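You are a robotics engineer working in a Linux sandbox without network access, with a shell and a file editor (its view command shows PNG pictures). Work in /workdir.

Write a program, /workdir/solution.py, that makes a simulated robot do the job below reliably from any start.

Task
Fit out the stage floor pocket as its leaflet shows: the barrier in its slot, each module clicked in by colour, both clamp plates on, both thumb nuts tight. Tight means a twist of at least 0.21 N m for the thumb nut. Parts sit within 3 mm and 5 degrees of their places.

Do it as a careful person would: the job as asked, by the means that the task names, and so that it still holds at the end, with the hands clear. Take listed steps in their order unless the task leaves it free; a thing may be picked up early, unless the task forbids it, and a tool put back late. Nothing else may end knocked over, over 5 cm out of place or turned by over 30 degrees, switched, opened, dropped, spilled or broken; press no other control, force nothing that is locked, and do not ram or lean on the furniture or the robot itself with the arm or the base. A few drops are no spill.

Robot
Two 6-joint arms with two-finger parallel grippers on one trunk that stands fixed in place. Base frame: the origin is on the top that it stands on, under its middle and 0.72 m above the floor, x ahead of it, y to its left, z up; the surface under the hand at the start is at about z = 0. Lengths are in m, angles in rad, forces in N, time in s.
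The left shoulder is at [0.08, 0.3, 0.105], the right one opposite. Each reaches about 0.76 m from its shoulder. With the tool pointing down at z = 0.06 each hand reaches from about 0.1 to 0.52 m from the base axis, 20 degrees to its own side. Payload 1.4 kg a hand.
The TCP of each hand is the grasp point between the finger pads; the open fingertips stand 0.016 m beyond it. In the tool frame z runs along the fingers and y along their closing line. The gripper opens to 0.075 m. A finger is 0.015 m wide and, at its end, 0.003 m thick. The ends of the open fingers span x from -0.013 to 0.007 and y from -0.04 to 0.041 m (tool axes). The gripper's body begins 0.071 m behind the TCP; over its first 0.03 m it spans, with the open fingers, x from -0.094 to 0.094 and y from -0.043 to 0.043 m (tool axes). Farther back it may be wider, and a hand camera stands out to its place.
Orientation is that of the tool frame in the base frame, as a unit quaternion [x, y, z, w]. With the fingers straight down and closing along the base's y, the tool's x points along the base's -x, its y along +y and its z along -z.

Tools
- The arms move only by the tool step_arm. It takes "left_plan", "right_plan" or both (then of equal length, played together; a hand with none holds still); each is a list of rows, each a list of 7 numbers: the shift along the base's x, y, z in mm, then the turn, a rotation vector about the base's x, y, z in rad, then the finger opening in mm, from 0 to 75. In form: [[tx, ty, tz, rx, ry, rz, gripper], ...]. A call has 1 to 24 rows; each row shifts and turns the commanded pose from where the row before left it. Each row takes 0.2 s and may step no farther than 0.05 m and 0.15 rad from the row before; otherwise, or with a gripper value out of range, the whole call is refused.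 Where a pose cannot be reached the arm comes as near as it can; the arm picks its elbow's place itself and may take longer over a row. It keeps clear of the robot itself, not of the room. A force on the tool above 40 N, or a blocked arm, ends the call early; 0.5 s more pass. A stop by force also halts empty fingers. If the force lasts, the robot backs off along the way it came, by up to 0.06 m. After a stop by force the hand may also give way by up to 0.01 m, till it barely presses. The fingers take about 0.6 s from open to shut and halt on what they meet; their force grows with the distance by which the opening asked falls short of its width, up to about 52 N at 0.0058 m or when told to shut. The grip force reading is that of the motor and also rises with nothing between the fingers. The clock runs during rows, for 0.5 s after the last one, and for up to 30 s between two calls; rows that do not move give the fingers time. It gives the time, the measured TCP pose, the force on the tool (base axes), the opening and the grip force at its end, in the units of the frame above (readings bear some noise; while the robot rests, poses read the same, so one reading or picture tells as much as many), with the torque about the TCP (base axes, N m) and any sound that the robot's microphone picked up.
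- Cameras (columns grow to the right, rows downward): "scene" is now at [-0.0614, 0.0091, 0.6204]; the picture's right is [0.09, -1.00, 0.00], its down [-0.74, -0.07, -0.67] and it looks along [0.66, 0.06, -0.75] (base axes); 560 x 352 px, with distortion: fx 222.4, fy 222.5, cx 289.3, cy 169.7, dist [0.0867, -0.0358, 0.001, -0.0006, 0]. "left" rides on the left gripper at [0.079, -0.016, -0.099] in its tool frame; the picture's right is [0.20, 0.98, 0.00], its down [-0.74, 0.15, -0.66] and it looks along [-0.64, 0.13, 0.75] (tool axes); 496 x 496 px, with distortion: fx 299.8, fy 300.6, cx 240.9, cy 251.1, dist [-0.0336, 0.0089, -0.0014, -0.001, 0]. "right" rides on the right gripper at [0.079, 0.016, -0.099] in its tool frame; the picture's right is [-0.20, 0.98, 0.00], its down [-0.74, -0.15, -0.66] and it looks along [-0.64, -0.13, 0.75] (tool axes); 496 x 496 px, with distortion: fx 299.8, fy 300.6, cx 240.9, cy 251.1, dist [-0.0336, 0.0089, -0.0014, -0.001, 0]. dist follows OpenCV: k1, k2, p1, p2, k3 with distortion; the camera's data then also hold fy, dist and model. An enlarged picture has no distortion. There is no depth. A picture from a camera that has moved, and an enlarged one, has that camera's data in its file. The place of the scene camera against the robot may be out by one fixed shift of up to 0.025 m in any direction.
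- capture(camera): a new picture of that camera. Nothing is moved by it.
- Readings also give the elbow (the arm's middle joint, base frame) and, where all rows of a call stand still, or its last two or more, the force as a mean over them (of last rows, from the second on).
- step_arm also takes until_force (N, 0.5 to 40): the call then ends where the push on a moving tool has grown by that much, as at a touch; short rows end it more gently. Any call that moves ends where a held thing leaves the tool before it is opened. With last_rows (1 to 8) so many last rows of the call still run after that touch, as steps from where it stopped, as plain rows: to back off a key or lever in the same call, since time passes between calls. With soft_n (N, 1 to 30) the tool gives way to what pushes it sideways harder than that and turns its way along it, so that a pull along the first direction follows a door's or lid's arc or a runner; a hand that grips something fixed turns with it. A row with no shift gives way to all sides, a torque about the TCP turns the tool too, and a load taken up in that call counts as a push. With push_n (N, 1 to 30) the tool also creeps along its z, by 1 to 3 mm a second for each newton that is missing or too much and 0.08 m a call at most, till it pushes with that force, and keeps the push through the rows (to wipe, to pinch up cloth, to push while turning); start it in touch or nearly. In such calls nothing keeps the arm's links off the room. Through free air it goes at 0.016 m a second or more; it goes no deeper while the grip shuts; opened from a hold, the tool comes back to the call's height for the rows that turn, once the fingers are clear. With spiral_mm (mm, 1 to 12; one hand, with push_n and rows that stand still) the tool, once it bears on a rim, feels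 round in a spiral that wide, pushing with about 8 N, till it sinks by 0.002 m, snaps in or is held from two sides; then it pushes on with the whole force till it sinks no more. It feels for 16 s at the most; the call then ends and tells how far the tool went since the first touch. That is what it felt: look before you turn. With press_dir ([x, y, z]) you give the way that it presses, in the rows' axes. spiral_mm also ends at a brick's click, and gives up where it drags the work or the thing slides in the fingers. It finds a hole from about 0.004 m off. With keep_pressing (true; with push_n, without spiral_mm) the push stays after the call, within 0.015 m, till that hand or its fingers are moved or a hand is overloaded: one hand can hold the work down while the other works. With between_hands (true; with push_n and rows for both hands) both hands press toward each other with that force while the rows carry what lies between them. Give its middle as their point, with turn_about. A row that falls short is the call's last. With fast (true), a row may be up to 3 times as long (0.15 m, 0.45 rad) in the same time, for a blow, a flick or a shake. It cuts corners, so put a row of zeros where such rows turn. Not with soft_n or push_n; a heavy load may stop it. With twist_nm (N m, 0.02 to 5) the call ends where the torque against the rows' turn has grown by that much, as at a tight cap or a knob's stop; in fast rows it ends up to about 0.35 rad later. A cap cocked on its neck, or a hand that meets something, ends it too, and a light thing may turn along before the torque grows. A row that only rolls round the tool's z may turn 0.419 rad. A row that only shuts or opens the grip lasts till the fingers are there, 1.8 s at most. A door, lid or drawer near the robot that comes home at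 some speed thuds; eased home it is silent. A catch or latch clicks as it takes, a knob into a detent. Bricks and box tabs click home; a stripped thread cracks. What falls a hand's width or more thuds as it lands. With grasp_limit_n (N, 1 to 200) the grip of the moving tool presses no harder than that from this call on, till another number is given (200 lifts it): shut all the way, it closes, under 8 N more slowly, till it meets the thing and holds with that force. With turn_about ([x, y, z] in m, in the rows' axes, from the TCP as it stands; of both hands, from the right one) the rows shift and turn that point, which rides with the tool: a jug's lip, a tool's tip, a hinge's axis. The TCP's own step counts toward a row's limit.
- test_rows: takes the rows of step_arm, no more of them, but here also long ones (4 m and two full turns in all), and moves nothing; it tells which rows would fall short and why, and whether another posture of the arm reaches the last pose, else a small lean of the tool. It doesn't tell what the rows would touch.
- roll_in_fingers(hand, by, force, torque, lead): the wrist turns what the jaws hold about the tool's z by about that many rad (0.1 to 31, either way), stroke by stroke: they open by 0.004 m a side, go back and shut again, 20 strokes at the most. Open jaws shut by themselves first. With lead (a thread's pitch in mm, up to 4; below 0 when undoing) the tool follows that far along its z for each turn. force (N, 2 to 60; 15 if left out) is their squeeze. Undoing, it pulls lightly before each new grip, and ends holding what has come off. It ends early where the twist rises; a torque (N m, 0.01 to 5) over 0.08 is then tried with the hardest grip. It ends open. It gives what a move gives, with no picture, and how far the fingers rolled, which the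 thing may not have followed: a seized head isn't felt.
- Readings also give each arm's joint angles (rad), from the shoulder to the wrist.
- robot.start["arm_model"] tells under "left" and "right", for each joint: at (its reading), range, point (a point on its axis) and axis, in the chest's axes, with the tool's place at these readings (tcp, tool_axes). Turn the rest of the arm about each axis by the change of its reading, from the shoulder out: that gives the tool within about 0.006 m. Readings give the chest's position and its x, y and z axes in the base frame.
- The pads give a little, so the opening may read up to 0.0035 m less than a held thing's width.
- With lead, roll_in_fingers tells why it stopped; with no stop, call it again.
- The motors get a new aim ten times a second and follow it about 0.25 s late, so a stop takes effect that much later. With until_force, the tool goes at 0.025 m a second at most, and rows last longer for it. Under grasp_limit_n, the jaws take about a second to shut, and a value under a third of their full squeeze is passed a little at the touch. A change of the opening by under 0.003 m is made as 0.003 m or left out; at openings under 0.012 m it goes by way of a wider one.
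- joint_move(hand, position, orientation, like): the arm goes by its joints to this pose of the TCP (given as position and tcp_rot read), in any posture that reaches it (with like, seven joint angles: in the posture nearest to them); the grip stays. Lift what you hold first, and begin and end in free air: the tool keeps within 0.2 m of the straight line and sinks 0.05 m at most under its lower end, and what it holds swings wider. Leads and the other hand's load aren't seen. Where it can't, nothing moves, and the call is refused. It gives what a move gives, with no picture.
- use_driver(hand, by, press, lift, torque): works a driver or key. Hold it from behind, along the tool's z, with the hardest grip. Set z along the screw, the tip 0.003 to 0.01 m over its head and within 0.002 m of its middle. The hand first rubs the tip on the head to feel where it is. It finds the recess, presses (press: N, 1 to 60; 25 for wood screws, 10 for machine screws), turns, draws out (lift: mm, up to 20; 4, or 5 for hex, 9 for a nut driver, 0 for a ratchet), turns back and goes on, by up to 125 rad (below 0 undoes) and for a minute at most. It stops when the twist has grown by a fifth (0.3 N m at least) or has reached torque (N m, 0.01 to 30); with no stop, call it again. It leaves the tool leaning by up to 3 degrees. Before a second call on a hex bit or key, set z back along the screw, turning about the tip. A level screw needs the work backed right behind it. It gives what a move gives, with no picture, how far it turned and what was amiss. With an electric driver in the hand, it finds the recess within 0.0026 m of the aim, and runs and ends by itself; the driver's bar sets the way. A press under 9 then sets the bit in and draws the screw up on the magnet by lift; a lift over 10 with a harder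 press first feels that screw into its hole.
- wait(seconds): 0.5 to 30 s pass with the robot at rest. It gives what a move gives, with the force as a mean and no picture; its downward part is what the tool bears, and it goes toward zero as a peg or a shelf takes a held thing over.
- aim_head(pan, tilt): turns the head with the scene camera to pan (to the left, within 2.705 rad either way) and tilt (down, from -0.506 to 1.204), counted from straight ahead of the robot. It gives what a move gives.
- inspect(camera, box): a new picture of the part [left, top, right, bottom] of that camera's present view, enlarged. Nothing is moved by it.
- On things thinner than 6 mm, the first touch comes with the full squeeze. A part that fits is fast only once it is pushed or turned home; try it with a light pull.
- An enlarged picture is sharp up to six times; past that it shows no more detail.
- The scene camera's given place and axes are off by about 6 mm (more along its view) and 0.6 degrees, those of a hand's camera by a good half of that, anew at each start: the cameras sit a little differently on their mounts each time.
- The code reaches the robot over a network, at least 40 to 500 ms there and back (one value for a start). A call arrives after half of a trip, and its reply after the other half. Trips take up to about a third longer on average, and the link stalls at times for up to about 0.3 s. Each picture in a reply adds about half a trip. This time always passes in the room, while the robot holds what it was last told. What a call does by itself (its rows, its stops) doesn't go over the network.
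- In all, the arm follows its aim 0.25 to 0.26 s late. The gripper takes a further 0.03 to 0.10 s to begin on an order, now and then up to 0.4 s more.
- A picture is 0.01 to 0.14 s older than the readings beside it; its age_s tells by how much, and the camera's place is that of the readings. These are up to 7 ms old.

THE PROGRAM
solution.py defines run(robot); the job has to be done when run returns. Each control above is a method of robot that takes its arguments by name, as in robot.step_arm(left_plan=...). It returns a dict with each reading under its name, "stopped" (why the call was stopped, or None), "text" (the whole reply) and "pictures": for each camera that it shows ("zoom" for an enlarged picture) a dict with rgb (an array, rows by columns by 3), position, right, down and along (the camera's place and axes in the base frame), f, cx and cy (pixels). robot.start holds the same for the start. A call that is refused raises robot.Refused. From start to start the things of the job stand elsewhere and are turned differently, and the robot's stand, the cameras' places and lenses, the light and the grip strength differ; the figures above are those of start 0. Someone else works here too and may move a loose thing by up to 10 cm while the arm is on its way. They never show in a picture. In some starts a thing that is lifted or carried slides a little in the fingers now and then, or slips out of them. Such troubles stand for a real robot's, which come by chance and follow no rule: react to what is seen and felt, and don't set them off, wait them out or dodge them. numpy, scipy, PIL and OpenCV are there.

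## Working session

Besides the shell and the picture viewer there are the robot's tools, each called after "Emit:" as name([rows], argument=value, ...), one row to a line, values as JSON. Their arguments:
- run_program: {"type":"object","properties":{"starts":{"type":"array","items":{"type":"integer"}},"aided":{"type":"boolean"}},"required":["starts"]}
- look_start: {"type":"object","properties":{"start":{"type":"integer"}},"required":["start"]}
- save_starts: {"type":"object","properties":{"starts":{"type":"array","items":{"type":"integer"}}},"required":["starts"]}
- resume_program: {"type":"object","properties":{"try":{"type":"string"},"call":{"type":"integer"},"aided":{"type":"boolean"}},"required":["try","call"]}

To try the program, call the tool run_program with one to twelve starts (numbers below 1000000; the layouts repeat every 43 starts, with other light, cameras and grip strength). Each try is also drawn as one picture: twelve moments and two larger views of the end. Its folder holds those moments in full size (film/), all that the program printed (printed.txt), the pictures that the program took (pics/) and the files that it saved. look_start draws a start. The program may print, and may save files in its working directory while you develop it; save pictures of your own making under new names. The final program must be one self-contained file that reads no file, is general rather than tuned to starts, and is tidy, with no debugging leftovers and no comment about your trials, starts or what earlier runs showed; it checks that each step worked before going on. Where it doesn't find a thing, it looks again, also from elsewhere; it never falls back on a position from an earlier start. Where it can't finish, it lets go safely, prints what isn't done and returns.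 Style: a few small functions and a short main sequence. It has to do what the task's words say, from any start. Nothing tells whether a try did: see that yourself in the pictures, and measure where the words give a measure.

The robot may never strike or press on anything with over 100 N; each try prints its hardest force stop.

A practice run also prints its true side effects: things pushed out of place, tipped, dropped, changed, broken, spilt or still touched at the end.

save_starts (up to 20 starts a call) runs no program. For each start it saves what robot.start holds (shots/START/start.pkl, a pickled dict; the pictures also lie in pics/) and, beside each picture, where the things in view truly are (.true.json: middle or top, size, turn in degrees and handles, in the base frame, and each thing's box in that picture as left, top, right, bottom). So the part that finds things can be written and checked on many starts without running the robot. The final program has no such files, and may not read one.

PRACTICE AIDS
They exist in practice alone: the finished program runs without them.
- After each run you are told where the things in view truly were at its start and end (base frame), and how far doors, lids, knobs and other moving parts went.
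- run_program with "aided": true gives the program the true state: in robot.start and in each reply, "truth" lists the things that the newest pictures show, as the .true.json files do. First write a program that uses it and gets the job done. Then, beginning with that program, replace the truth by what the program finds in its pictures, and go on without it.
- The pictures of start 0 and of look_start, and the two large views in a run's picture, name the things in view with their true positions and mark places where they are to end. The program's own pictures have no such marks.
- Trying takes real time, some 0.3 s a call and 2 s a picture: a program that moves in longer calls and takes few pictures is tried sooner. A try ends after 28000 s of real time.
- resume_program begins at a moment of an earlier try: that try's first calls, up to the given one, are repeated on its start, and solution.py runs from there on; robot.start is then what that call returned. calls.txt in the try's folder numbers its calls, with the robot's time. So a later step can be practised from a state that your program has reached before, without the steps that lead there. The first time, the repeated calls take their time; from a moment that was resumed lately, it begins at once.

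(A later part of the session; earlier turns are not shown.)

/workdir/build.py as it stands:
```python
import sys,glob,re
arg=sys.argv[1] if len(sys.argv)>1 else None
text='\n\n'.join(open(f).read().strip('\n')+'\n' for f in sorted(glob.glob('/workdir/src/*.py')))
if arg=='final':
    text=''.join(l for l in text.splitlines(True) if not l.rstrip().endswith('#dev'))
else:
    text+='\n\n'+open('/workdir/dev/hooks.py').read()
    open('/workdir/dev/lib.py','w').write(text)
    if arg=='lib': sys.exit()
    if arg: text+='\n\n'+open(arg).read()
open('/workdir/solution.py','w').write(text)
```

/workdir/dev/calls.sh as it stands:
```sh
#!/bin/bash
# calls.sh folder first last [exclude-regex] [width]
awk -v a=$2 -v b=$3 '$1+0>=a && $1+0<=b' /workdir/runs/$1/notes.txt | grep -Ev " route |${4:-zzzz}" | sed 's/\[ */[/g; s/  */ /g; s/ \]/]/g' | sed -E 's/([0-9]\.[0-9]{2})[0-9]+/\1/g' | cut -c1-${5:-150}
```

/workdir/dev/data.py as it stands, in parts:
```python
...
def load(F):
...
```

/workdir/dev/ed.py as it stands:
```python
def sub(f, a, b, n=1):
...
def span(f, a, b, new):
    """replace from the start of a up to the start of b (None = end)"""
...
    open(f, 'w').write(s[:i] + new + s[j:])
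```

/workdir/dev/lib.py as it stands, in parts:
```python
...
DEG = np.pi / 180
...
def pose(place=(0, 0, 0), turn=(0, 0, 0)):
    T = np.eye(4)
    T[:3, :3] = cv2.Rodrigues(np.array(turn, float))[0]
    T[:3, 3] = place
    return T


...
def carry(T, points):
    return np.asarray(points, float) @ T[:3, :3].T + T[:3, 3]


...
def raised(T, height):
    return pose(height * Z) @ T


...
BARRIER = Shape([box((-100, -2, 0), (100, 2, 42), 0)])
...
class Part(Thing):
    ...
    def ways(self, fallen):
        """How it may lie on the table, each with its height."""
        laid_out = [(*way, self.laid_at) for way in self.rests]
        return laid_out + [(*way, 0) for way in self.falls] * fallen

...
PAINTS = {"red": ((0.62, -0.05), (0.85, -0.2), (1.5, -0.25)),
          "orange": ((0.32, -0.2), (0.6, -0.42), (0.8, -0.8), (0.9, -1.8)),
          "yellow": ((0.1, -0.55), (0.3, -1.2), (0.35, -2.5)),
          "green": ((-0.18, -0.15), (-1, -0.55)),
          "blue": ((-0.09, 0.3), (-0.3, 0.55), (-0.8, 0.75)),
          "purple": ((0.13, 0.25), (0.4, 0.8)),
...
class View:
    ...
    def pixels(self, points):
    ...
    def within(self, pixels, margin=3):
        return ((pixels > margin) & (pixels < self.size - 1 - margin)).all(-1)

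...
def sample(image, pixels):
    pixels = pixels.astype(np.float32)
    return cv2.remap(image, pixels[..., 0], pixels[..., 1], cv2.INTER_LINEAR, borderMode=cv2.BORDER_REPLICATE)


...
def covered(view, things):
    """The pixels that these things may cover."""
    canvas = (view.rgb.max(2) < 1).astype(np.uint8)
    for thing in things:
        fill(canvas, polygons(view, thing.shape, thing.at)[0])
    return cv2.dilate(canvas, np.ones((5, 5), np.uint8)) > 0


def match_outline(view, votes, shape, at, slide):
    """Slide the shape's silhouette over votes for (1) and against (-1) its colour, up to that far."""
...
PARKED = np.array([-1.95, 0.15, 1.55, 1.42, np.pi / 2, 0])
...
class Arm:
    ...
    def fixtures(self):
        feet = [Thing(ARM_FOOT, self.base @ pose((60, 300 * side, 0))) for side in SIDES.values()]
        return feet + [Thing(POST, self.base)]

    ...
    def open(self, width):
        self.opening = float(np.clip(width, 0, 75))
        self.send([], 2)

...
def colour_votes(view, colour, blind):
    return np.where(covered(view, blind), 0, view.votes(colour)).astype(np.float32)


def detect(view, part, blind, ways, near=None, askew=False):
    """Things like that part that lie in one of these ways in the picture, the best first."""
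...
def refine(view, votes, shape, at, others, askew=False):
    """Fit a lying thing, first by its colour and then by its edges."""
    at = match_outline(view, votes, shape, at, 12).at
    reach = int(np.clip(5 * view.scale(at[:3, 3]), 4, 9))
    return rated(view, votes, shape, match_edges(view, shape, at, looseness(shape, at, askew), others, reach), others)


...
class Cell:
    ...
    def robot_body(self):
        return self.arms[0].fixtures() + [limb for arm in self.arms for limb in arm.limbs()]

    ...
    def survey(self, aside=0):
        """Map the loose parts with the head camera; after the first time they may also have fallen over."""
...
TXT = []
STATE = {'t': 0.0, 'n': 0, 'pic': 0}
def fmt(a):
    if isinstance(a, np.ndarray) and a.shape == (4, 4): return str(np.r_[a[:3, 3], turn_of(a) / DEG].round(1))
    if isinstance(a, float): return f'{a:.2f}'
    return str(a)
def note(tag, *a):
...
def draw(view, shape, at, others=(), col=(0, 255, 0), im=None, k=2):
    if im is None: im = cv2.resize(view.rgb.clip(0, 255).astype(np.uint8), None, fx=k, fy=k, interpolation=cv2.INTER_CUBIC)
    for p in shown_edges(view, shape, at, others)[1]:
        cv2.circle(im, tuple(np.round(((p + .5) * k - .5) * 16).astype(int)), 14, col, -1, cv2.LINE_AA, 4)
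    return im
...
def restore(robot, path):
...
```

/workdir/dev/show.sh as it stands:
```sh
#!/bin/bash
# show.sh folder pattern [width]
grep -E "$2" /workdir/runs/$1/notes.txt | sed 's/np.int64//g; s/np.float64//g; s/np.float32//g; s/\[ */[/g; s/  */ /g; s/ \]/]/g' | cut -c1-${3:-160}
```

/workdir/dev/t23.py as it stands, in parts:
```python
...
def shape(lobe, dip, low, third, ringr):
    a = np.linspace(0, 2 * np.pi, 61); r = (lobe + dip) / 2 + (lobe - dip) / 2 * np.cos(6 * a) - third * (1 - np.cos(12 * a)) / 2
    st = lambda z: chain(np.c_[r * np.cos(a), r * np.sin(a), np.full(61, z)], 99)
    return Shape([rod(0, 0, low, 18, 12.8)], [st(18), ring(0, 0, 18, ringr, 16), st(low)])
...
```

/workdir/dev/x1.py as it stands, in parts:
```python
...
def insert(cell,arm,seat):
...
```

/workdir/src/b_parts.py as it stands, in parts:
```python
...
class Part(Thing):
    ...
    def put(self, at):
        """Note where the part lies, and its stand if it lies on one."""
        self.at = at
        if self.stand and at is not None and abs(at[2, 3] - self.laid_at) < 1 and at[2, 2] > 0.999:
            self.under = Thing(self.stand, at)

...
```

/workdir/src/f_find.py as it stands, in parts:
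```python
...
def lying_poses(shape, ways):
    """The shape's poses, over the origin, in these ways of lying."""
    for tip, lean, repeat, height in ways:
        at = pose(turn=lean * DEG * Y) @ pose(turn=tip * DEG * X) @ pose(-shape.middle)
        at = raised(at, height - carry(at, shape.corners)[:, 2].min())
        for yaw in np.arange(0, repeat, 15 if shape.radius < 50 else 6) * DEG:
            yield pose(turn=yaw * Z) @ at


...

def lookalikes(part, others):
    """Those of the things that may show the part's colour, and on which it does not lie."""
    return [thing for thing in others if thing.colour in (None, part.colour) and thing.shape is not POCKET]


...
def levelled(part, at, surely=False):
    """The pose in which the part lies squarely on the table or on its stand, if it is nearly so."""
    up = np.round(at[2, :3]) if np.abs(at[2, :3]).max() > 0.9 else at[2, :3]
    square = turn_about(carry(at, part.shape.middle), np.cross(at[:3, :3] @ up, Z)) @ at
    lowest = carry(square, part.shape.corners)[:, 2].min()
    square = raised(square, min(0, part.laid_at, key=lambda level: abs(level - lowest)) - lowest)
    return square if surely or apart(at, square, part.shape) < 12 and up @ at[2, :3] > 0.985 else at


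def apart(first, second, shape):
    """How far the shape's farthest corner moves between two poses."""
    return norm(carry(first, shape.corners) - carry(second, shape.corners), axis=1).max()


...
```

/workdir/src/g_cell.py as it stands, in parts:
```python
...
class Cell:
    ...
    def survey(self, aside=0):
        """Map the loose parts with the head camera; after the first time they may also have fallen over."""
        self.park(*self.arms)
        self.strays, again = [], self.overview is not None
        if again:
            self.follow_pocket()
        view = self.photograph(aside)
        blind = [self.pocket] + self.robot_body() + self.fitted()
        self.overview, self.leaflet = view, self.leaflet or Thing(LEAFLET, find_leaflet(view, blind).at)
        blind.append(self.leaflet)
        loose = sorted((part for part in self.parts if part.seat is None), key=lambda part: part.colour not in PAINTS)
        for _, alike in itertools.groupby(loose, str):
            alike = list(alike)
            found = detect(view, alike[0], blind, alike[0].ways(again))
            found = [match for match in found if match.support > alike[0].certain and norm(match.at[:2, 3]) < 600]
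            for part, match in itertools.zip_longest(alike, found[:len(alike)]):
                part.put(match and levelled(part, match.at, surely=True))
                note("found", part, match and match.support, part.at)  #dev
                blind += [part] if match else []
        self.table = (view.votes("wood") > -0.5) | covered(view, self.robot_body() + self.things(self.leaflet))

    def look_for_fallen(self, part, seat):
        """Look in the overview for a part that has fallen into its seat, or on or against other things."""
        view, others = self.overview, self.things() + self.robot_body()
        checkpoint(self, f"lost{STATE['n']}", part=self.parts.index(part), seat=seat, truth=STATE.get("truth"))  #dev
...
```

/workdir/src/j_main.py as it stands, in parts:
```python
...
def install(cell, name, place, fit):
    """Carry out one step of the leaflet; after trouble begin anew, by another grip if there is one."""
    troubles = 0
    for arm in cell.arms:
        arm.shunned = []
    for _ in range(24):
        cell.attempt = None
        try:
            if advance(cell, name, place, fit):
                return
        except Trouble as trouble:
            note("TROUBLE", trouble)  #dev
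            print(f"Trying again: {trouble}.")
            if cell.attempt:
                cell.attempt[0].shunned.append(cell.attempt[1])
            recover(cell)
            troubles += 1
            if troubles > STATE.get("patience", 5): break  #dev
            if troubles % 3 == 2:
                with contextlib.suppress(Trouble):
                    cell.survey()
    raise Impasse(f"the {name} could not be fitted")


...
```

```bash
cd /workdir && dev/show.sh 021_start10 "barrier" 200 | head -12; for s in 6 7 8 10 11 13; do echo == $s; dev/show.sh 021_start$s "found (red barrier|dark plate)|spot (dark plate)" 170; done
```

```text
21 p13 20s found red barrier None None
53 p20 107s search red barrier 0.1988922 [-42.1 -166.3 -2.1 -0.2 -0.4 161.3]
60 p21 125s search red barrier 0.00 None
66 p22 140s search red barrier 0.115525804 [-69.3 -158.4 5.3 -0. -0.2 159.]
71 p23 152s search red barrier 0.00 None
76 p24 162s search red barrier 0.00 None
81 p25 170s search red barrier 0.00 None
87 p26 185s search red barrier 0.20866889 [-36.8 -168.5 0.1 0.1 0. 158.9]
94 p27 208s search red barrier 0.00 None
128 p41 270s found red barrier 0.50368124 [-51.9 -161.5 0. -0. -0. 159.7]
129 p41 270s plan red barrier 2 0:4 [0. 0. 24. 0. 0. 0.]
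133 p42 292s spot red barrier 0.5957382 0.82304525 243 [1.76 -4.74 1.48 0.19 0.64 -0.96] [-50.1 -166.3 1.5 0.9 -0.1 158.7]
== 6
21 p13 18s found red barrier 0.7170016 [35.9 -126.4 6. 0. 0. 6.7]
21 p13 18s found dark plate 1.0990951 [291.1 85.7 16. -0. -0. 6.8]
21 p13 18s found dark plate 1.0691757 [-300.5 94.6 16. 0. 0. 170.9]
713 p95 639s found dark plate 1.1030324 [291.9 84.9 16. -0. -0. 6.6]
713 p95 639s found dark plate 1.0945618 [-305.7 103.6 0. 0. -0. 171.5]
807 p120 758s found dark plate 1.0944998 [-305.9 103.5 0. 0. -0. 171.6]
807 p120 758s found dark plate 1.0943615 [291.6 85.3 16. -0. -0. 6.7]
1066 p133 840s found dark plate 1.1085732 [295.2 94.1 0. 0. -0. 5.8]
1066 p133 840s found dark plate 1.0903975 [-306. 103.6 0. 0. -0. 171.6]
1078 p144 848s found dark plate 1.0981529 [291.6 85.3 16. -0. -0. 6.7]
1078 p144 848s found dark plate 1.0901457 [-306. 103.5 0. 0. -0. 171.6]
1408 p180 1152s spot dark plate 0.73297334 0.98343307 193 [-0.66 0.04 0.09 -0.32 -0.58 0.39] [291. 85.3 16.1 -0.4 -0.6 7.1]
1410 p181 1155s spot dark plate 0.7055155 0.97075 198 [0.48 0.98 -0.04 -0.21 0.1 -0.11] [292.1 86.3 16. -0.2 0.1 7.]
1437 p184 1200s spot dark plate 0.7919901 0.97422683 194 [-0.84 -1.68 -0.53 -0.21 -0.01 -0.19] [202.4 -182.1 -0.5 -0.2 -0.2 -90.6]
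1439 p185 1203s spot dark plate 0.67050916 0.97409326 193 [-2.28 -1.39 -2.05 0.2 -0.03 -0.34] [201. -181.8 -2.1 0.2 0.1 -90.9]
1471 p195 1251s spot dark plate 0.9092517 0.9752066 242 [3.48 -11.38 14.64 -0.71 0.23 -0.65] [-302.5 92.2 14.6 0.3 1.1 170.9]
1474 p196 1253s spot dark plate 0.9037057 0.98477155 197 [1.08 -0. -0.96 -0.19 -0.09 -0.17] [-301.4 92.2 15. -0.2 0.3 170.8]
1476 p197 1255s spot dark plate 0.8947673 0.9747475 198 [-0.13 -0.66 -0.06 0.02 0.15 -0.] [-302.6 91.5 15.9 0.2 -0. 170.8]
== 7
21 p13 18s found red barrier 0.7602111 [34. -139. 6. 0. 0. -0.8]
21 p13 18s found dark plate 1.1756015 [339.9 69.8 16. -0. -0. 4.3]
21 p13 18s found dark plate 1.0407286 [-275.1 139.8 16. -0. 0. 0.3]
706 p145 974s spot dark plate 0.99132264 0.98941004 207 [-1.84 -2.34 -1.62 -0.51 0.44 -0.07] [-276.9 137.5 14.4 -0.5 0.4 0.2]
708 p146 977s spot dark plate 0.94471717 0.96342844 204 [-0.18 -0.32 0.21 -0.37 0.21 -0.01] [-275.3 139.5 16.2 -0.4 0.2 0.2]
749 p153 1028s spot dark plate 0.9042293 0.9794239 243 [-1.69 0.84 -2.48 0.07 0.39 0.46] [338.2 70.6 13.5 0.1 0.4 4.8]
751 p154 1031s spot dark plate 0.9338491 0.98054886 213 [0.28 -0.03 -0.04 -0.36 -0.22 -0.15] [340.2 69.8 16. -0.4 -0.2 4.7]
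773 p157 1068s spot dark plate 0.8763814 0.95384616 195 [1.84 -1.32 -0.27 -0.43 -1.05 -0.26] [245. -81.2 -0.3 -0.7 -0.9 29.2]
775 p158 1070s spot dark plate 0.9109941 0.97259367 198 [0.6 0.74 0.17 -0.03 -0.04 0.15] [243.8 -79.2 0.2 -0. -0. 29.4]
== 8
21 p13 20s found red barrier 0.75009125 [52.3 -155.4 6. 0. -0. 156.7]
21 p13 20s found dark plate 1.0699477 [271.7 150.1 16. -0. 0. 170.5]
21 p13 20s found dark plate 1.0513878 [-292.7 116.6 16. -0. 0. 1.4]
467 p110 709s found dark plate 1.0648801 [-298.5 125.5 0. 0. 0. 2.6]
467 p110 709s found dark plate 1.0646495 [271.3 151. 16. 0. 0. 170.5]
502 p124 760s found dark plate 1.0627877 [271.2 151.1 16. 0. 0. 170.5]
502 p124 760s found dark plate 1.0607224 [-298.6 125.5 0. 0. 0. 2.6]
824 p169 1201s spot dark plate 0.5470747 0.9775281 178 [0.73 -0.71 0.51 -0.18 -0.43 0.13] [271.9 150.4 16.5 -0.7 0.2 170.7]
826 p170 1205s spot dark plate 0.66473615 0.9949495 198 [1.09 0.24 -0.35 -0.09 -0.07 -0.11] [272.3 151.3 15.7 -0.1 0.1 170.5]
847 p173 1253s spot dark plate 0.80014116 0.97308195 195 [6.49 -9.63 15.38 -0.19 0.01 -1.32] [-292.1 115.8 15.4 -0.2 0. 1.3]
850 p174 1256s spot dark plate 0.7779805 0.9896907 194 [-0. 0.39 0.83 -0.37 0.35 -0.06] [-292.1 116.2 16.8 -0.4 0.4 1.2]
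852 p175 1259s spot dark plate 0.7833797 0.98834413 197 [0.35 -0.22 -0.5 -0.47 0.04 0.13] [-291.7 115.6 15.5 -0.5 0. 1.4]
888 p182 1309s spot dark plate 0.85674584 0.9401288 196 [1.2 0.93 1. -0.73 0.02 0.31] [204.1 -217.8 1. -0.6 0.6 89.9]
890 p183 1312s spot dark plate 0.89548695 0.9377272 198 [-5.34 5.81 -4.47 1.01 -0.37 -0.67] [197.6 -212.9 -4.5 0.5 -1.1 89.2]
917 p195 1342s found dark plate 1.2640299 [199.1 -215.9 0. 0. 0. 86.2]
930 p196 1361s spot dark plate 0.65985096 0.9892853 189 [-1.61 2.22 -2.04 -0.06 0.09 -0.22] [197.5 -213.7 -2. 0. 0.1 86.]
932 p197 1364s spot dark plate 0.8127426 1.0 199 [-1.72 1.9 -1.74 -0.09 0.27 -0.05] [197.4 -214. -1.7 0.1 0.3 85.9]
== 10
21 p13 20s found red barrier None None
21 p13 20s found dark plate 1.1741116 [316.2 101.9 16. -0. -0. 7.]
21 p13 20s found dark plate 1.0646515 [-291.1 76.2 16. -0. 0. 0.]
128 p41 270s found red barrier 0.50368124 [-51.9 -161.5 0. -0. -0. 159.7]
128 p41 270s found dark plate 1.1756334 [318.5 109.9 0. 0. -0. 6.]
128 p41 270s found dark plate 1.1019683 [-298.5 85.2 0. 0. 0. 1.]
395 p82 587s found dark plate 1.1745273 [319. 109.5 0. 0. -0. 5.9]
395 p82 587s found dark plate 1.1016421 [-298.2 85.5 0. 0. 0. 1.]
745 p148 1117s found dark plate 1.1778246 [312.9 124.3 0. 0. -0. 2.7]
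745 p148 1117s found dark plate 1.1039413 [-298.6 85.4 0. 0. 0. 1.1]
1040 p188 1566s spot dark plate 0.96467614 0.97540987 244 [7.01 -9.14 15.32 -1.29 0.76 -1.17] [-291.6 76.3 15.3 -1.3 0.8 -0.1]
1043 p189 1569s spot dark plate 0.9203612 0.989899 198 [1.43 0.64 1.19 -0.22 0.56 -0.22] [-290.2 77. 17.2 -0.2 0.6 -0.3]
1045 p190 1571s spot dark plate 0.9291769 0.98946357 198 [-0.88 -1.07 -0.48 0.08 0.12 0.15] [-292.5 75.3 15.5 0.1 0.1 -0.2]
1078 p197 1620s spot dark plate 0.88527006 0.98564595 209 [-3.2 -14. 14.44 0.02 0.19 0.83] [309.7 110.3 14.4 0. 0.2 3.5]
1087 p198 1640s spot dark plate 0.94042766 0.9701493 201 [0.51 -0.19 -2.35 -0.54 0.08 0.01] [310.2 110.1 13.6 -0.5 0.1 3.5]
1089 p199 1643s spot dark plate 0.88195175 0.9779787 197 [-0.09 0.04 -0. 0.05 -0.03 0.09] [309.6 110.4 16. 0. -0. 3.6]
1112 p202 1687s spot dark plate 0.94611406 0.9754902 204 [2.67 3.37 2.41 -0.71 -0.02 -0.7] [243.8 -97.1 2.4 -0.6 0.5 89.2]
1114 p203 1690s spot dark plate 0.9207724 0.989899 198 [0.73 5.71 -0.55 -0.15 -0.1 0.23] [241.9 -94.8 -0.6 -0.2 0. 89.5]
== 11
18 p10 22s found red barrier 0.7349849 [-2.5 -178.3 6. -0. -0. 160.5]
18 p10 22s found dark plate 1.1349063 [-336.9 83.7 16. 0. 0. 152.4]
18 p10 22s found dark plate 1.1066165 [298.9 81.1 16. -0. 0. -0.3]
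570 p120 959s found dark plate 1.1624625 [-342.3 92.2 0. 0. -0. 153.]
570 p120 959s found dark plate 1.1115451 [302.3 89. 0. 0. -0. -1.3]
698 p141 1160s spot dark plate 0.6977943 0.9895288 191 [-4.39 -8.6 15.82 0.12 -0.23 1.01] [298. 80.4 15.8 0.1 -0.2 -0.3]
701 p142 1163s spot dark plate 0.5727287 0.98941797 189 [0.28 -0.16 -0.22 -0.2 -0.2 -0.06] [298.2 80.2 15.8 -0.2 -0.2 -0.3]
703 p143 1167s spot dark plate 0.6934748 0.97959185 196 [0.6 0.07 -0.13 0.03 -0.13 0.06] [298.6 80.5 15.9 0. -0.1 -0.3]
732 p150 1215s spot dark plate 0.6783956 0.9664144 191 [3.74 -8.86 13.72 0.32 0.57 -0.34] [-338.6 83.3 13.7 0.9 -0.2 152.7]
735 p151 1218s spot dark plate 0.7490196 0.95583725 192 [1.49 -0.88 -0.81 0.22 0.47 -0.18] [-337.1 82.4 15.2 0.7 -0.1 152.5]
737 p152 1221s spot dark plate 0.78327984 0.91817045 196 [0.85 0.33 -1.63 0.16 -0.05 -0.13] [-337.7 83.6 14.4 -0. -0.2 152.4]
== 13
21 p13 18s found red barrier 0.7330897 [55.1 -168.4 6. 0. 0. 16.]
21 p13 18s found dark plate 1.0977824 [308.5 128.1 16. 0. 0. 161.6]
21 p13 18s found dark plate 1.0792978 [-334.9 57.2 16. 0. 0. 174.9]
592 p118 830s spot dark plate 0.6410228 0.9680851 188 [-0.44 1.37 -1.82 -0.17 -0.63 0.25] [308. 129.5 14.2 -0.9 0.1 161.8]
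594 p119 833s spot dark plate 0.69365156 0.9896373 193 [1.39 -0.78 -0.56 -0.29 0.05 -0.14] [309.9 127.4 15.4 0. 0.4 161.7]
621 p122 873s spot dark plate 0.778071 0.9501821 193 [-3.35 1.67 0.15 -0.17 -0.28 0.96] [238. -158.5 0.2 -0.4 -0.1 90.9]
623 p123 876s spot dark plate 0.72346383 0.97377735 195 [0.79 -0.73 0.7 0.08 -0.37 0.05] [242.1 -160.9 0.7 -0.2 -0.3 91.]
678 p141 948s spot dark plate 0.8962124 0.97969544 197 [-2.97 -3.97 -4.13 -0.56 0.4 0.1] [-337.9 53.2 11.9 0.6 0.9 175.]
680 p142 950s spot dark plate 0.912371 0.98799056 198 [-1.15 1.25 -0.52 -0.19 0.42 -0.19] [-336. 58.4 15.5 0.6 0.3 174.8]
```

```bash
cd /workdir && dev/calls.sh 021_start6 1067 1230 "xxxx" 200 | head -50; dev/show.sh 021_start6 "blue module" 200 | head -8; dev/calls.sh 021_start7 484 535 "xxxx" 200 | head -30
```

```text
1067 p134 840s follow 0.83 0.83 [-1.1 0.7 0. 0. 0. 0.1]
1078 p144 848s head view 9 0.87 1323 [3.66 6.79 16.04 -0.55 0.21 -0.05]
1078 p144 848s found blue module 0.48 [-270.7 -232.8 17. 70.8 66.9 66.9]
1078 p144 848s found green module 0.75 [222.6 -92.4 17. 23.8 114.4 114.4]
1078 p144 848s found yellow module 0.86 [-259.6 -63.7 0. 0. 0. 68.4]
1078 p144 848s found purple nut 1.10 [349.3 -71.6 0. 0. -0. 59.1]
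1078 p144 848s found purple nut 1.08 [-474. 28.3 0. 0. -0. 16.6]
1078 p144 848s found dark plate 1.09 [291.6 85.3 16. -0. -0. 6.7]
1078 p144 848s found dark plate 1.09 [-306. 103.5 0. 0. -0. 171.6]
1168 p144 848s plan blue module 202 0:128 0:88 0:17 [-431.5 -120.1 17. 87.8 23.5 23.5]
1172 p145 872s look 0.86 145 0.80 [0.83]
1172 p145 872s spot blue module 0.80 0.85 145 [0.45 -5.28 0.24 -0.67 -0.43 0.27] [-270.3 -238.1 17.2 69.9 67.1 66.8]
1174 p146 875s look 0.76 165 0.75 [0.68]
1174 p146 875s spot blue module 0.75 0.77 164 [0.92 -0.73 -0.47 0.1 -1.61 0.42] [-269.8 -233.6 16.5 69.4 66.1 68.2]
1175 p146 878s at grip [0.83 -2.15 3.55 -0.51 -0.09 -0.26] False
1177 p146 881s closed 45.20 46.00 59.20 [-0.88 0.16 2.83 -0.59 0.1 0.26]
1179 p147 883s grasp blue module 0.75 0.78 126 45.20 [-0.56 -0.55 -0.32 -0.15 0.38 0.05] [-0.53 -0.45 -0.45 -0.89 0.63 -0.2]
1185 p148 890s grasp blue module 0.67 0.75 122 45.20 [-0.09 -0.1 0.05 -0. -0.03 -0.] [-0.21 0.02 -0.04 -1.46 0. -0.5]
1186 p148 894s laid [-0.63 -2.74 0.44 -1.12 1.01 -0.44]
1204 p148 898s plan blue module 53 0:88 0:6 [-160. -160. 0. -0. -0. -120.]
1210 p149 908s look 0.78 166 0.66 [0.65]
1210 p149 908s spot blue module 0.66 0.79 166 [-3.38 0.18 -0.32 -0.56 1.09 0.14] [-435.5 -123.4 16.7 87.5 24.1 22.2]
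1212 p150 911s look 0.77 159 0.56 [0.51]
1212 p150 911s spot blue module 0.56 0.81 159 [-0.19 -1.01 -0.39 -0.91 0.92 0.32] [-432.4 -124.6 16.6 87.1 24.3 22.5]
1213 p150 914s at grip [1.13 -0.16 -0.7 -0.07 -0. -0.12] False
1214 p150 916s closed 33.30 34.00 59.00 [0.48 0.65 -0.59 -0.14 0.27 -0.19]
1216 p151 918s grasp blue module 0.84 0.85 132 33.30 [-0.07 -0.4 0.61 0.28 0.15 -0.19] [-0.21 -0.52 0.67 0.96 0.06 -0.56]
1221 p152 928s grasp blue module 0.82 0.83 132 33.30 [0.06 0. 0.18 0.01 0.03 -0.] [-0.2 0.02 0.49 0.56 -0.02 -0.33]
1222 p152 932s laid [-3.54 -1.65 1.58 -0.44 1.03 -0.13]
1227 p152 936s plan blue module 5 0:17 [-42. -46. 24. -0. -0. -90.]
21 p13 18s found blue module 0.6509332 [-270.2 -233.3 17. 70.7 67. 67.]
713 p95 639s found blue module None None
807 p120 758s found blue module None None
807 p120 758s askew blue module [0.4, 0.29, 0.13] [-251.6 -248. 50.9 65.4 70.4 65.3]
807 p120 758s fallen blue module [-269.3 -236.5 18.3 65.4 70.4 65.3] [-246.27 -236.85 18.61] true [-248. -234. 17. -3. 90.]
887 p120 758s plan blue module 170 0:83 0:52 0:7 [-137. -160. 17. 69.3 -69.3 -69.3]
1036 p120 804s plan blue module 201 0:129 1:89 0:17 [-3. -220. 17. 69.3 69.3 69.3]
1040 p121 819s spot blue module 0.759017 0.8428571 140 [-1.22 -1.87 0.31 2.4 1.43 -1.76] [-270.5 -238.4 18.6 69.1 69.2 65.1]
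484 p110 667s reply left None ["left hand out of reach, approached as far as the arm can: row 1 (row 1: the arm would meet the robot's body; short by 0.00 m and 0.0 rad)"]
484 p110 667s TROUBLE something is in the way of the blue module
512 p110 681s plan blue module 175 1:140 0:88 0:7 [280. -77. 17. 90. 0. 0.]
519 p111 697s pocket right 0.77 269 [0.39 2.11 -4.32 -0.27 -0.63 -0.01]
519 p111 697s look 0.80 171 0.87 [0.89]
519 p111 697s spot blue module 0.87 0.78 173 [0.25 -0.59 0.33 -0.15 0.37 -0.69] [-20.6 -192.5 17.3 88.5 -17.3 -17.8]
521 p112 700s pocket right 0.73 181 [0.04 -1.76 -0.38 0.3 0.34 -0.02]
521 p112 700s look 0.81 171 0.87 [0.84]
521 p112 700s spot blue module 0.87 0.82 171 [-0.44 -0.77 -0.38 0.04 0.97 0.31] [-21.1 -192.8 16.6 88.6 -16.5 -18.]
522 p112 702s at grip [-0.29 -0.41 2.8 0.2 0.13 0.15] False
524 p112 706s closed 45.00 46.00 50.80 [0.19 -0.49 -1.12 -0.03 0.23 0.02]
526 p113 708s grasp blue module 0.52 0.78 127 45.00 [0.64 0.63 0.45 -0.04 -0.03 0.03] [1.98 0.75 -0.07 1.93 2.22 0.95]
530 p114 712s grasp blue module 0.79 0.86 145 45.00 [-0.02 0.02 0.09 0. -0. 0.] [-0.29 -0.09 0.07 1.06 -2.38 0.22]
531 p114 716s laid [1.46 -3.43 -3.31 -0.67 0.07 0.3]
```

```bash
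cd /workdir && cat dev/pm.py; cat dev/t27.py | head -40; ls runs/021_start10/*.pkl; cat > dev/t30.py <<'EOF'
import sys; sys.path.insert(0,'/workdir/dev')
from lib import *
import lib
class R: start=None; Refused=Exception
cell=restore(R(),'/workdir/runs/021_start10/cp_0.pkl')
v=cell.overview
print(v.rgb.shape)
part=cell.parts[0]
blind=[cell.pocket]+cell.arms[0].fixtures()+[cell.leaflet]
found=detect(v,part,blind,part.ways(False))
for m in found: print(m.support,m.count,fmt(m.at))
true=pose((-48,-167,6),159*DEG*Z)
votes=colour_votes(v,'red',blind)
m=refine(v,votes,BARRIER,true,blind); print('true',m.support,m.count,fmt(m.at), match_outline(v,votes,BARRIER,m.at,0).support)
im=draw(v,BARRIER,m.at,blind,k=2)
c=(v.pixels(np.array([-48,-150,20.]))*2).astype(int)
a=im[c[1]-250:c[1]+200,c[0]-350:c[0]+350]
vv=cv2.resize(((votes+1)*127).astype(np.uint8),None,fx=2,fy=2)[c[1]-250:c[1]+200,c[0]-350:c[0]+350]
cv2.imwrite('/tmp/m.png',np.hstack([a[:,:,::-1],np.dstack([vv]*3)]))
EOF
cd /tmp && python3 /workdir/dev/t30.py
```

```text
"""pm.py FOLDER n n n ... -> /tmp/m.png montage of program pictures"""
import sys, glob, cv2, numpy as np
folder = '/workdir/runs/' + sys.argv[1]
files = sorted((g for g in glob.glob(f'{folder}/pics/*.png') if '/000_' not in g), key=lambda g: int(g.split('/')[-1].split('_')[0]))
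ims = []
for n in sys.argv[2:]:
    im = cv2.imread(files[int(n) - 1]); k = 420 / im.shape[0]; im = cv2.resize(im, None, fx=k, fy=k)[:, :420]
    im = np.pad(im, ((0, 0), (0, 420 - im.shape[1]), (0, 0)))
    cv2.putText(im, n, (5, 20), 0, .7, (0, 255, 255), 2); ims.append(im)
while len(ims) % 3 and len(ims) > 3: ims.append(ims[0] * 0)
cv2.imwrite('/tmp/m.png', np.vstack([np.hstack(ims[k:k + 3]) for k in range(0, len(ims), 3)]))
# look_for_fallen on all saved 'lost' checkpoints
import sys, pickle, glob; sys.path.insert(0, '/workdir/dev')
from lib import *
import lib
os.chdir('/tmp'); lib.checkpoint = lambda *a, **k: None
class R: start=None; Refused=Exception
for f in sorted(glob.glob(f'/workdir/runs/{sys.argv[1]}*/cp_lost*.pkl'), key=lambda f: (f.split('/')[-2], int(f.split('lost')[1][:-4]))):
    if len(sys.argv) > 2 and not any(a in f for a in sys.argv[2:]): continue
    S = pickle.load(open(f, 'rb')); S['overview'] = os.path.dirname(f) + '/' + os.path.basename(S['overview']); pickle.dump(S, open('/tmp/cp.pkl', 'wb'))
    cell = restore(R(), '/tmp/cp.pkl'); part = cell.parts[cell.extra['part']]; STATE['truth'] = cell.extra['truth']; STATE.pop('P', 0); TXT.clear(); t0 = time.time()
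    cell.look_for_fallen(part, cell.extra['seat'])
    print(f[14:], round(time.time() - t0), re.sub(' +', ' ', ' | '.join(t[8:] for t in TXT)))
runs/021_start10/cp_0.pkl
runs/021_start10/cp_1.pkl
runs/021_start10/cp_10.pkl
runs/021_start10/cp_11.pkl
runs/021_start10/cp_12.pkl
runs/021_start10/cp_2.pkl
runs/021_start10/cp_3.pkl
runs/021_start10/cp_4.pkl
runs/021_start10/cp_5.pkl
runs/021_start10/cp_6.pkl
runs/021_start10/cp_7.pkl
runs/021_start10/cp_8.pkl
runs/021_start10/cp_9.pkl
runs/021_start10/cp_lost745.pkl
runs/021_start10/cp_onstud.pkl
runs/021_start10/log.pkl
runs/021_start10/ov_0.pkl
runs/021_start10/ov_1.pkl
runs/021_start10/ov_3.pkl
runs/021_start10/ov_lost745.pkl
(766, 1167, 3)
0.42520776 243 [ -50.  -164.4    5.2   -0.2   -0.5  157.4]
true 0.6837151 243 [ -48.5 -166.     4.4   -0.2   -0.5  158.8] 0.7276615500450134
```

View /tmp/m.png

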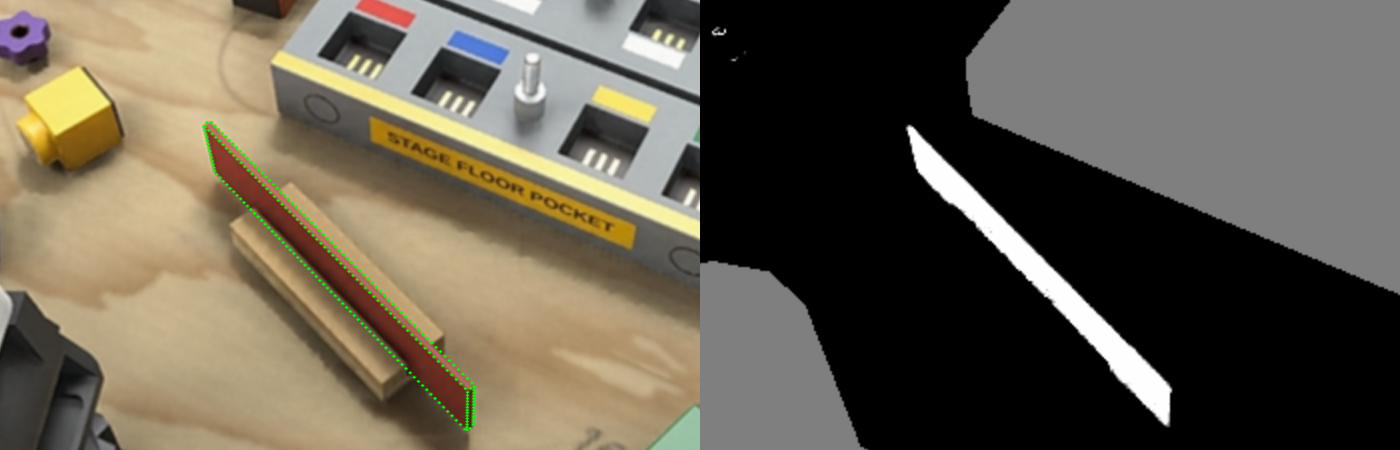

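```bash
cd /workdir && ls shots | tr '\n' ' '; ls shots/0 shots/0/pics 2>/dev/null; python3 - <<'EOF'
import json,glob,numpy as np
for s in range(20):
    T={}
    for f in glob.glob(f'/workdir/shots/{s}/pics/*.true.json')+glob.glob(f'/workdir/shots/{s}/*.true.json'):
        d=json.load(open(f)); d=d if isinstance(d,list) else d.get('things',d)
        for t in d: T[(t['name'],tuple(np.round(t.get('centre',t.get('top')),3)))]=t
    out=[]
    for (n,c),t in T.items():
        if 'module' in n or 'nut' in n:
            d=min(np.hypot(c[0]-.06,c[1]-y) for y in(.3,-.3))
            if d<.135: out.append((n.split()[0],int(d*1000),int(c[0]*1000),int(c[1]*1000),int(c[2]*1000)))
    print(s,len(T),out)
EOF
```

```text
0 1 10 11 12 13 14 15 16 17 18 19 2 3 4 5 6 7 8 9 shots/0:
pics
start.pkl

shots/0/pics:
000_left.json
000_left.png
000_left.true.json
000_right.json
000_right.png
000_right.true.json
000_scene.json
000_scene.png
000_scene.true.json
0 16 [('blue', 101, 140, 238, 17)]
1 16 []
2 16 [('blue', 99, 159, 304, 17)]
3 16 []
4 16 []
5 16 []
6 16 []
7 16 [('blue', 128, 167, 229, 17)]
8 16 []
9 16 []
10 16 []
11 16 []
12 16 [('yellow', 133, 186, 257, 17)]
13 16 []
14 16 []
15 16 []
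16 16 []
17 16 []
18 16 []
19 16 [('thumb', 114, 174, 295, 9)]
```

```bash
cd /workdir && cat > /tmp/e1.py <<'EOF'
import sys; sys.path.insert(0,'/workdir/dev')
from ed import *
sub('f_find.py', "15 if shape.radius < 50 else 6) * DEG", "15 if shape.radius < 50 else 3) * DEG")
sub('f_find.py', """    square = raised(square, min(0, part.laid_at, key=lambda level: abs(level - lowest)) - lowest)
""", """    on_stand = up[2] == 1 and part.laid_at - lowest < (8 if part.source is None else part.laid_at / 2)
    square = raised(square, on_stand * part.laid_at - lowest)
""")
sub('f_find.py', '''def lookalikes(part, others):''', '''def has_moved(view, part, blind):
    """Whether the place where the part is known to lie is in sight, and does not show it so."""
    pixels = view.pixels(carry(part.at, part.shape.probes))
    in_sight = view.within(pixels) & (sample(covered(view, blind).astype(np.uint8), pixels[None])[0] == 0)
    found = refine(view, colour_votes(view, part.colour, blind), part.shape, part.at, blind)
    note("moved?", part, in_sight.mean(), found.support, apart(found.at, part.at, part.shape))  #dev
    return in_sight.mean() > 0.5 and (found.support < part.certain - 0.15 or apart(found.at, part.at, part.shape) > 9)


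def lookalikes(part, others):''')
sub('b_parts.py', '''        """Note where the part lies, and its stand if it lies on one."""
        self.at = at
        if self.stand and at is not None and abs(at[2, 3] - self.laid_at) < 1 and at[2, 2] > 0.999:
''', '''        """Note where the part lies, and its stand if it still lies on that."""
        self.at = at
        if self.stand and self.source is None and abs(at[2, 3] - self.laid_at) < 1 and at[2, 2] > 0.999:
''')
span('g_cell.py', '''        loose = sorted((part for part in self.parts if part.seat is None)''', '''        self.table = (view''', '''        loose = sorted((part for part in self.parts if part.seat is None), key=lambda part: part.colour not in PAINTS)
        for part in loose:
            if part.at is not None and has_moved(view, part, blind):
                part.at = None
        blind += [part for part in loose if part.at is not None]
        for _, alike in itertools.groupby([part for part in loose if part.at is None], str):
            alike = list(alike)
            found = detect(view, alike[0], blind, alike[0].ways(again))
            found = [match for match in found if match.support > alike[0].certain and norm(match.at[:2, 3]) < 600]
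            for part, match in zip(alike, found):
                part.put(levelled(part, match.at, surely=True))
                note("found", part, match.support, part.at)  #dev
                blind.append(part)
''')
sub('j_main.py', "for _ in range(24):", "for _ in range(32):")
sub('j_main.py', '''            if troubles > STATE.get("patience", 5): break  #dev
''', '''            if troubles > STATE.get("patience", 8): break  #dev
''')
EOF
cat dev/ed.py; python3 /tmp/e1.py; grep -n "self.table = " -B16 -A2 src/g_cell.py | sed -n 20,60p; grep -n "\.put(" src/*.py
```

```text
def sub(f, a, b, n=1):
    f = f if f[0] == '/' else '/workdir/' + (f if '/' in f else 'src/' + f); s = open(f).read(); assert s.count(a) >= 1, (f, a); open(f, 'w').write(s.replace(a, b, n))
def span(f, a, b, new):
    """replace from the start of a up to the start of b (None = end)"""
    f = f if f[0] == '/' else '/workdir/' + (f if '/' in f else 'src/' + f); s = open(f).read(); i = s.index(a); j = len(s) if b is None else s.index(b, i + 1)
    open(f, 'w').write(s[:i] + new + s[j:])
137-        for _, alike in itertools.groupby([part for part in loose if part.at is None], str):
138-            alike = list(alike)
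139-            found = detect(view, alike[0], blind, alike[0].ways(again))
140-            found = [match for match in found if match.support > alike[0].certain and norm(match.at[:2, 3]) < 600]
141-            for part, match in zip(alike, found):
142-                part.put(levelled(part, match.at, surely=True))
143-                note("found", part, match.support, part.at)  #dev
144-                blind.append(part)
145:        self.table = (view.votes("wood") > -0.5) | covered(view, self.robot_body() + self.things(self.leaflet))
146-
147-    def look_for_fallen(self, part, seat):
src/g_cell.py:142:                part.put(levelled(part, match.at, surely=True))
src/g_cell.py:183:                return part.put(levelled(part, found.at))
src/h_hand.py:41:    part.put(pose(shift * (1, 1, 0)) @ at if square and norm(shift) < 15 else at)
```

```bash
cd /workdir && python3 build.py lib && cat > dev/t31.py <<'EOF'
# survey offline on saved overviews: from scratch, and again with parts known
import sys, pickle, glob; sys.path.insert(0, '/workdir/dev')
from lib import *
os.chdir('/tmp')
class R: start=None; Refused=Exception
for f in sorted(sum((glob.glob(f'/workdir/runs/{a}*/cp_0.pkl') for a in sys.argv[1:]), [])):
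    S = pickle.load(open(f, 'rb')); S['overview'] = os.path.dirname(f) + '/' + os.path.basename(S['overview']); pickle.dump(S, open('/tmp/cp.pkl', 'wb'))
    cell = restore(R(), '/tmp/cp.pkl'); view = cell.overview; old = [p.at for p in cell.parts]
    for a in cell.arms: a.q = PARKED.copy()
    for p in cell.parts: p.at = p.under = None
    cell.park = lambda *a: None; cell.photograph = lambda a: view; cell.follow_pocket = lambda: None; cell.overview = None
    TXT.clear(); t0 = time.time(); cell.survey(); t1 = time.time()
    print(f[14:-9], round(t1 - t0), ' '.join(t.split()[4][:3] + t.split()[6][:4] for t in TXT if ' found ' in t), 'missing', [str(p) for p in cell.parts if p.at is None], 'stands', sum(p.under is not None for p in cell.parts))
    TXT.clear(); cell.survey()
    print('    again', round(time.time() - t1), ' '.join('/'.join(x[:4] for x in t.split()[6:9]) for t in TXT if 'moved?' in t), [t[8:40] for t in TXT if ' found ' in t])
EOF
python3 dev/t31.py 019 020 021
```

```text
019_start1 8 red0.72 blu0.69 gre0.81 ora0.98 ora0.96 red0.99 yel0.87 pur1.16 pur1.10 whi0.96 whi0.75 dar1.15 dar1.03 missing [] stands 3
    again 1 1.00/0.70/1.31 0.81/0.68/0.34 1.00/0.79/0.43 1.00/0.99/1.64 1.00/0.96/1.11 1.00/0.99/1.29 1.00/0.86/0.30 1.00/1.16/0.45 1.00/1.08/0.24 1.00/0.92/0.51 1.00/0.75/0.16 1.00/1.14/3.96 1.00/1.02/3.10 []
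019_start12 7 red0.74 blu0.76 gre0.93 ora0.98 ora0.86 red0.93 yel1.04 pur1.13 pur1.10 whi0.80 whi0.74 dar1.08 dar1.02 missing [] stands 3
    again 1 1.00/0.74/1.72 1.00/0.75/0.17 1.00/0.93/1.25 1.00/0.98/0.54 1.00/0.86/0.13 1.00/0.93/0.71 1.00/1.05/0.68 1.00/1.12/0.48 1.00/1.10/0.50 1.00/0.81/0.53 1.00/0.75/0.58 1.00/1.08/1.53 1.00/1.02/0.45 []
019_start3 8 red0.75 blu0.79 gre0.86 ora1.06 ora0.91 red0.95 yel0.80 pur1.15 pur1.14 whi0.94 whi0.82 dar1.06 dar1.05 missing [] stands 3
    again 1 1.00/0.75/1.45 1.00/0.79/0.44 1.00/0.85/0.78 1.00/1.04/0.36 1.00/0.90/0.97 1.00/0.95/0.26 1.00/0.78/0.20 1.00/1.13/0.65 1.00/1.14/0.46 1.00/0.94/0.61 1.00/0.82/1.09 1.00/1.06/1.08 1.00/1.05/1.62 []
019_start9 7 red0.52 blu0.88 gre0.76 ora0.93 ora0.89 red0.73 yel0.81 pur1.10 pur1.07 whi0.95 whi0.81 dar1.23 dar0.93 missing [] stands 3
    again 1 1.00/0.53/2.50 1.00/0.88/0.47 1.00/0.76/0.24 1.00/0.93/1.39 1.00/0.89/1.00 1.00/0.70/1.19 1.00/0.80/1.54 1.00/1.10/0.59 1.00/1.05/0.64 1.00/0.95/0.30 1.00/0.80/1.54 1.00/1.23/1.01 1.00/0.93/2.10 []
020_start0 9 red0.68 blu0.93 gre0.91 ora0.83 ora0.82 red0.86 yel0.71 pur1.17 pur1.12 whi0.94 whi0.85 dar1.09 dar1.06 missing [] stands 3
    again 2 1.00/0.70/5.56 1.00/0.93/0.33 1.00/0.90/1.33 1.00/0.83/0.76 1.00/0.86/0.59 1.00/0.86/0.17 1.00/0.69/0.33 1.00/1.16/0.59 1.00/1.11/0.32 1.00/0.91/1.04 1.00/0.84/1.94 1.00/1.07/0.69 1.00/1.06/1.97 []
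020_start2 8 red0.73 blu0.96 gre0.86 ora0.85 ora0.83 red0.82 yel0.94 pur1.10 pur1.09 whi0.96 whi0.91 dar1.03 dar1.02 missing [] stands 3
    again 1 1.00/0.73/1.38 1.00/0.97/0.79 1.00/0.86/1.01 1.00/0.85/1.73 1.00/0.81/1.28 1.00/0.81/0.18 1.00/0.94/1.20 1.00/1.10/0.55 1.00/1.09/0.23 1.00/0.96/0.26 1.00/0.89/0.25 1.00/1.03/0.95 1.00/1.02/1.41 []
020_start4 9 red0.71 blu0.83 gre0.96 ora0.95 ora0.87 red1.03 yel0.81 pur1.15 pur1.12 whi0.97 whi0.92 dar1.09 dar1.02 missing [] stands 3
    again 2 1.00/0.71/1.67 1.00/0.82/0.77 1.00/0.97/0.50 1.00/0.95/0.94 1.00/0.87/0.73 1.00/1.01/0.13 0.93/0.80/0.78 1.00/1.16/0.06 1.00/1.11/0.26 1.00/0.97/0.82 1.00/0.91/0.21 1.00/1.09/0.36 1.00/1.01/1.40 []
020_start5 7 red0.69 blu0.79 gre0.85 ora0.87 ora0.87 red0.97 yel0.92 pur1.15 pur1.12 whi0.99 whi0.75 dar1.05 dar1.05 missing [] stands 3
    again 1 1.00/0.68/1.11 1.00/0.79/0.13 1.00/0.85/0.66 1.00/0.87/0.40 1.00/0.87/0.67 1.00/0.97/0.42 1.00/0.92/0.13 1.00/1.14/0.43 1.00/1.11/0.69 1.00/0.99/0.21 1.00/0.73/0.15 1.00/1.05/1.35 1.00/1.04/0.79 []
021_start10 7 red0.69 gre0.89 ora0.92 ora0.78 red0.93 yel0.95 pur1.17 pur1.11 whi0.97 whi0.57 dar1.17 dar1.06 missing ['blue module'] stands 3
    again 2 1.00/0.68/1.69 1.00/0.89/0.73 1.00/0.92/1.06 1.00/0.78/0.30 1.00/0.93/0.24 1.00/0.94/0.17 1.00/1.17/0.85 1.00/1.10/0.16 1.00/0.97/0.72 1.00/0.57/0.34 1.00/1.16/0.50 1.00/1.06/1.48 []
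021_start11 7 red0.73 blu0.92 gre1.05 ora1.02 ora0.71 red0.99 yel0.94 pur1.14 pur1.10 whi1.00 whi0.99 dar1.13 dar1.11 missing [] stands 3
    again 1 1.00/0.73/1.55 1.00/0.91/0.90 1.00/0.98/0.96 1.00/1.02/0.61 1.00/0.71/0.69 1.00/0.97/0.51 1.00/0.94/0.38 1.00/1.12/0.27 1.00/1.10/0.36 1.00/0.98/0.67 1.00/0.99/0.37 1.00/1.12/2.15 1.00/1.10/1.49 []
021_start13 8 red0.74 blu0.89 gre0.93 ora1.06 ora0.94 red1.01 yel0.78 pur1.13 pur1.10 whi0.87 whi0.78 dar1.09 dar1.07 missing [] stands 3
    again 2 1.00/0.73/1.12 1.00/0.88/1.56 1.00/0.94/0.08 1.00/1.08/0.12 1.00/0.95/0.60 1.00/1.01/0.12 1.00/0.77/0.40 1.00/1.11/0.71 1.00/1.09/0.37 1.00/0.87/0.32 1.00/0.77/0.47 1.00/1.09/0.51 1.00/1.07/2.05 []
021_start6 9 red0.71 gre0.72 ora0.96 ora0.89 red1.00 yel0.85 pur1.10 pur1.09 whi0.99 whi0.85 dar1.09 dar1.06 missing ['blue module'] stands 3
    again 2 1.00/0.71/2.05 1.00/0.71/0.27 1.00/0.96/0.72 1.00/0.88/0.36 1.00/0.96/1.30 1.00/0.85/0.87 1.00/1.10/0.08 1.00/1.10/0.42 1.00/1.00/0.22 1.00/0.83/0.73 1.00/1.09/1.18 1.00/1.06/2.15 []
021_start7 9 red0.76 blu0.81 gre0.97 ora1.01 ora0.85 red0.87 yel0.94 pur1.16 pur1.10 whi0.70 whi0.66 dar1.17 dar1.04 missing [] stands 3
    again 2 1.00/0.76/1.55 1.00/0.81/0.83 1.00/0.96/0.83 1.00/1.00/0.70 1.00/0.85/1.32 1.00/0.86/1.23 1.00/0.94/0.63 1.00/1.15/0.25 1.00/1.09/0.76 1.00/0.70/0.33 1.00/0.65/0.46 1.00/1.17/0.98 1.00/1.03/1.77 []
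021_start8 8 red0.76 blu0.72 gre0.93 ora1.00 ora0.93 red0.95 yel0.99 pur1.18 pur1.09 whi1.00 whi0.75 dar1.06 dar1.04 missing [] stands 3
    again 2 1.00/0.75/0.79 1.00/0.72/1.53 1.00/0.93/1.50 1.00/1.00/1.04 1.00/0.92/0.13 1.00/0.95/1.33 1.00/0.99/0.26 1.00/1.18/0.59 1.00/1.07/0.17 1.00/0.99/0.20 1.00/0.75/0.50 1.00/1.06/0.41 1.00/1.05/1.25 []
```

```bash
cd /workdir && dev/show.sh 021_start10 "(found|search|fallen|askew) (blue|white)" 160; cat > dev/t32.py <<'EOF'
import sys, pickle, glob; sys.path.insert(0, '/workdir/dev')
from lib import *
os.chdir('/tmp')
class R: start=None; Refused=Exception
for f in sorted(sum((glob.glob(f'/workdir/runs/{a}*/cp_0.pkl') for a in sys.argv[1:]), [])):
    S = pickle.load(open(f, 'rb')); S['overview'] = os.path.dirname(f) + '/' + os.path.basename(S['overview']); pickle.dump(S, open('/tmp/cp.pkl', 'wb'))
    cell = restore(R(), '/tmp/cp.pkl'); view = cell.overview
    for a in cell.arms: a.q = PARKED.copy()
    blind = [cell.pocket, cell.leaflet] + cell.robot_body()
    out=[]
    for p in {str(p):p for p in cell.parts}.values():
        same=[q for q in cell.parts if str(q)==str(p) and q.at is not None]
        others=[q for q in cell.parts if q.at is not None] if p.colour not in PAINTS else same
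        m=[m for m in detect(view, p, blind+others, p.ways(True)) if norm(m.at[:2,3])<600]
        out.append(f'{str(p)[:5]} {m[0].support:.2f}' if m else '-')
    print(f[14:-9], ' '.join(out))
    if 'start10' in f: cv2.imwrite('/tmp/m.png', view.rgb[:,:,::-1])
EOF
python3 dev/t32.py 019 020 021
```

```text
21 p13 20s found blue module None None
21 p13 20s found white module 0.9784516 [283.3 -95. 17. 76. -57.5 -57.5]
21 p13 20s found white module 0.5789787 [-280. -37.1 17. 21.7 -115.7 -115.7]
101 p28 228s search blue module 0.00 None
108 p29 246s search blue module 0.00 None
114 p30 261s search blue module 0.5943722 [-247.4 -211.6 17.9 86.1 31.3 31.4]
128 p41 270s found blue module None None
128 p41 270s found white module 0.9887922 [283.4 -95. 17. 76. -57.6 -57.6]
128 p41 270s found white module 0.5741148 [-280. -37. 17. 22. -115.5 -115.5]
395 p82 587s found blue module None None
395 p82 587s found white module 0.9868958 [283.6 -95.3 17. 76. -57.6 -57.6]
395 p82 587s found white module 0.9535805 [48. -133.5 17. 78.6 52.2 52.2]
408 p84 614s askew white module [0.27, 0.1, -0.14, -0.16] [119.9 -53.9 23. 91.7 11.9 -54.7]
745 p148 1117s found blue module None None
745 p148 1117s askew blue module [0.24, 0.17] [-33.3 -62.9 66.9 -98.1 103.2 66.]
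745 p148 1117s fallen blue module None False true False
749 p149 1134s search blue module 0.00 None
756 p150 1152s search blue module 0.00 None
762 p151 1167s search blue module 0.5991934 [-249. -212.2 17.8 85.5 33.3 33.4]
019_start1 - - - - red m 0.07 white 0.29 - - dark  0.57
019_start12 red b -0.39 - - - red m 0.11 white -0.07 - - -
019_start3 - - - - red m 0.08 white 0.27 - - dark  0.15
019_start9 - - - - - white 0.09 - - dark  0.36
020_start0 red b -0.21 - - - red m 0.07 white 0.30 - - dark  0.61
020_start2 red b -0.18 - - - red m 0.12 white 0.46 - - dark  0.65
020_start4 red b -0.23 - - - red m 0.13 white 0.11 - - dark  0.63
020_start5 red b -0.23 - - - red m 0.15 white 0.12 - - -
021_start10 red b 0.69 - - - red m -0.09 white 0.48 - - dark  0.61
021_start11 red b -0.31 - - - red m 0.10 white 0.15 - - -
021_start13 - - - - red m 0.12 white 0.07 - - dark  0.63
021_start6 red b -0.26 - - - red m 0.14 white 0.49 - - dark  0.62
021_start7 red b -0.28 - - - red m 0.08 white 0.36 - - dark  0.62
021_start8 red b -0.46 - - - red m 0.08 white 0.52 - - dark  0.62[ WARN:0@37.742] global loadsave.cpp:1063 imwrite_ Unsupported depth image for selected encoder is fallbacked to CV_8U.
```

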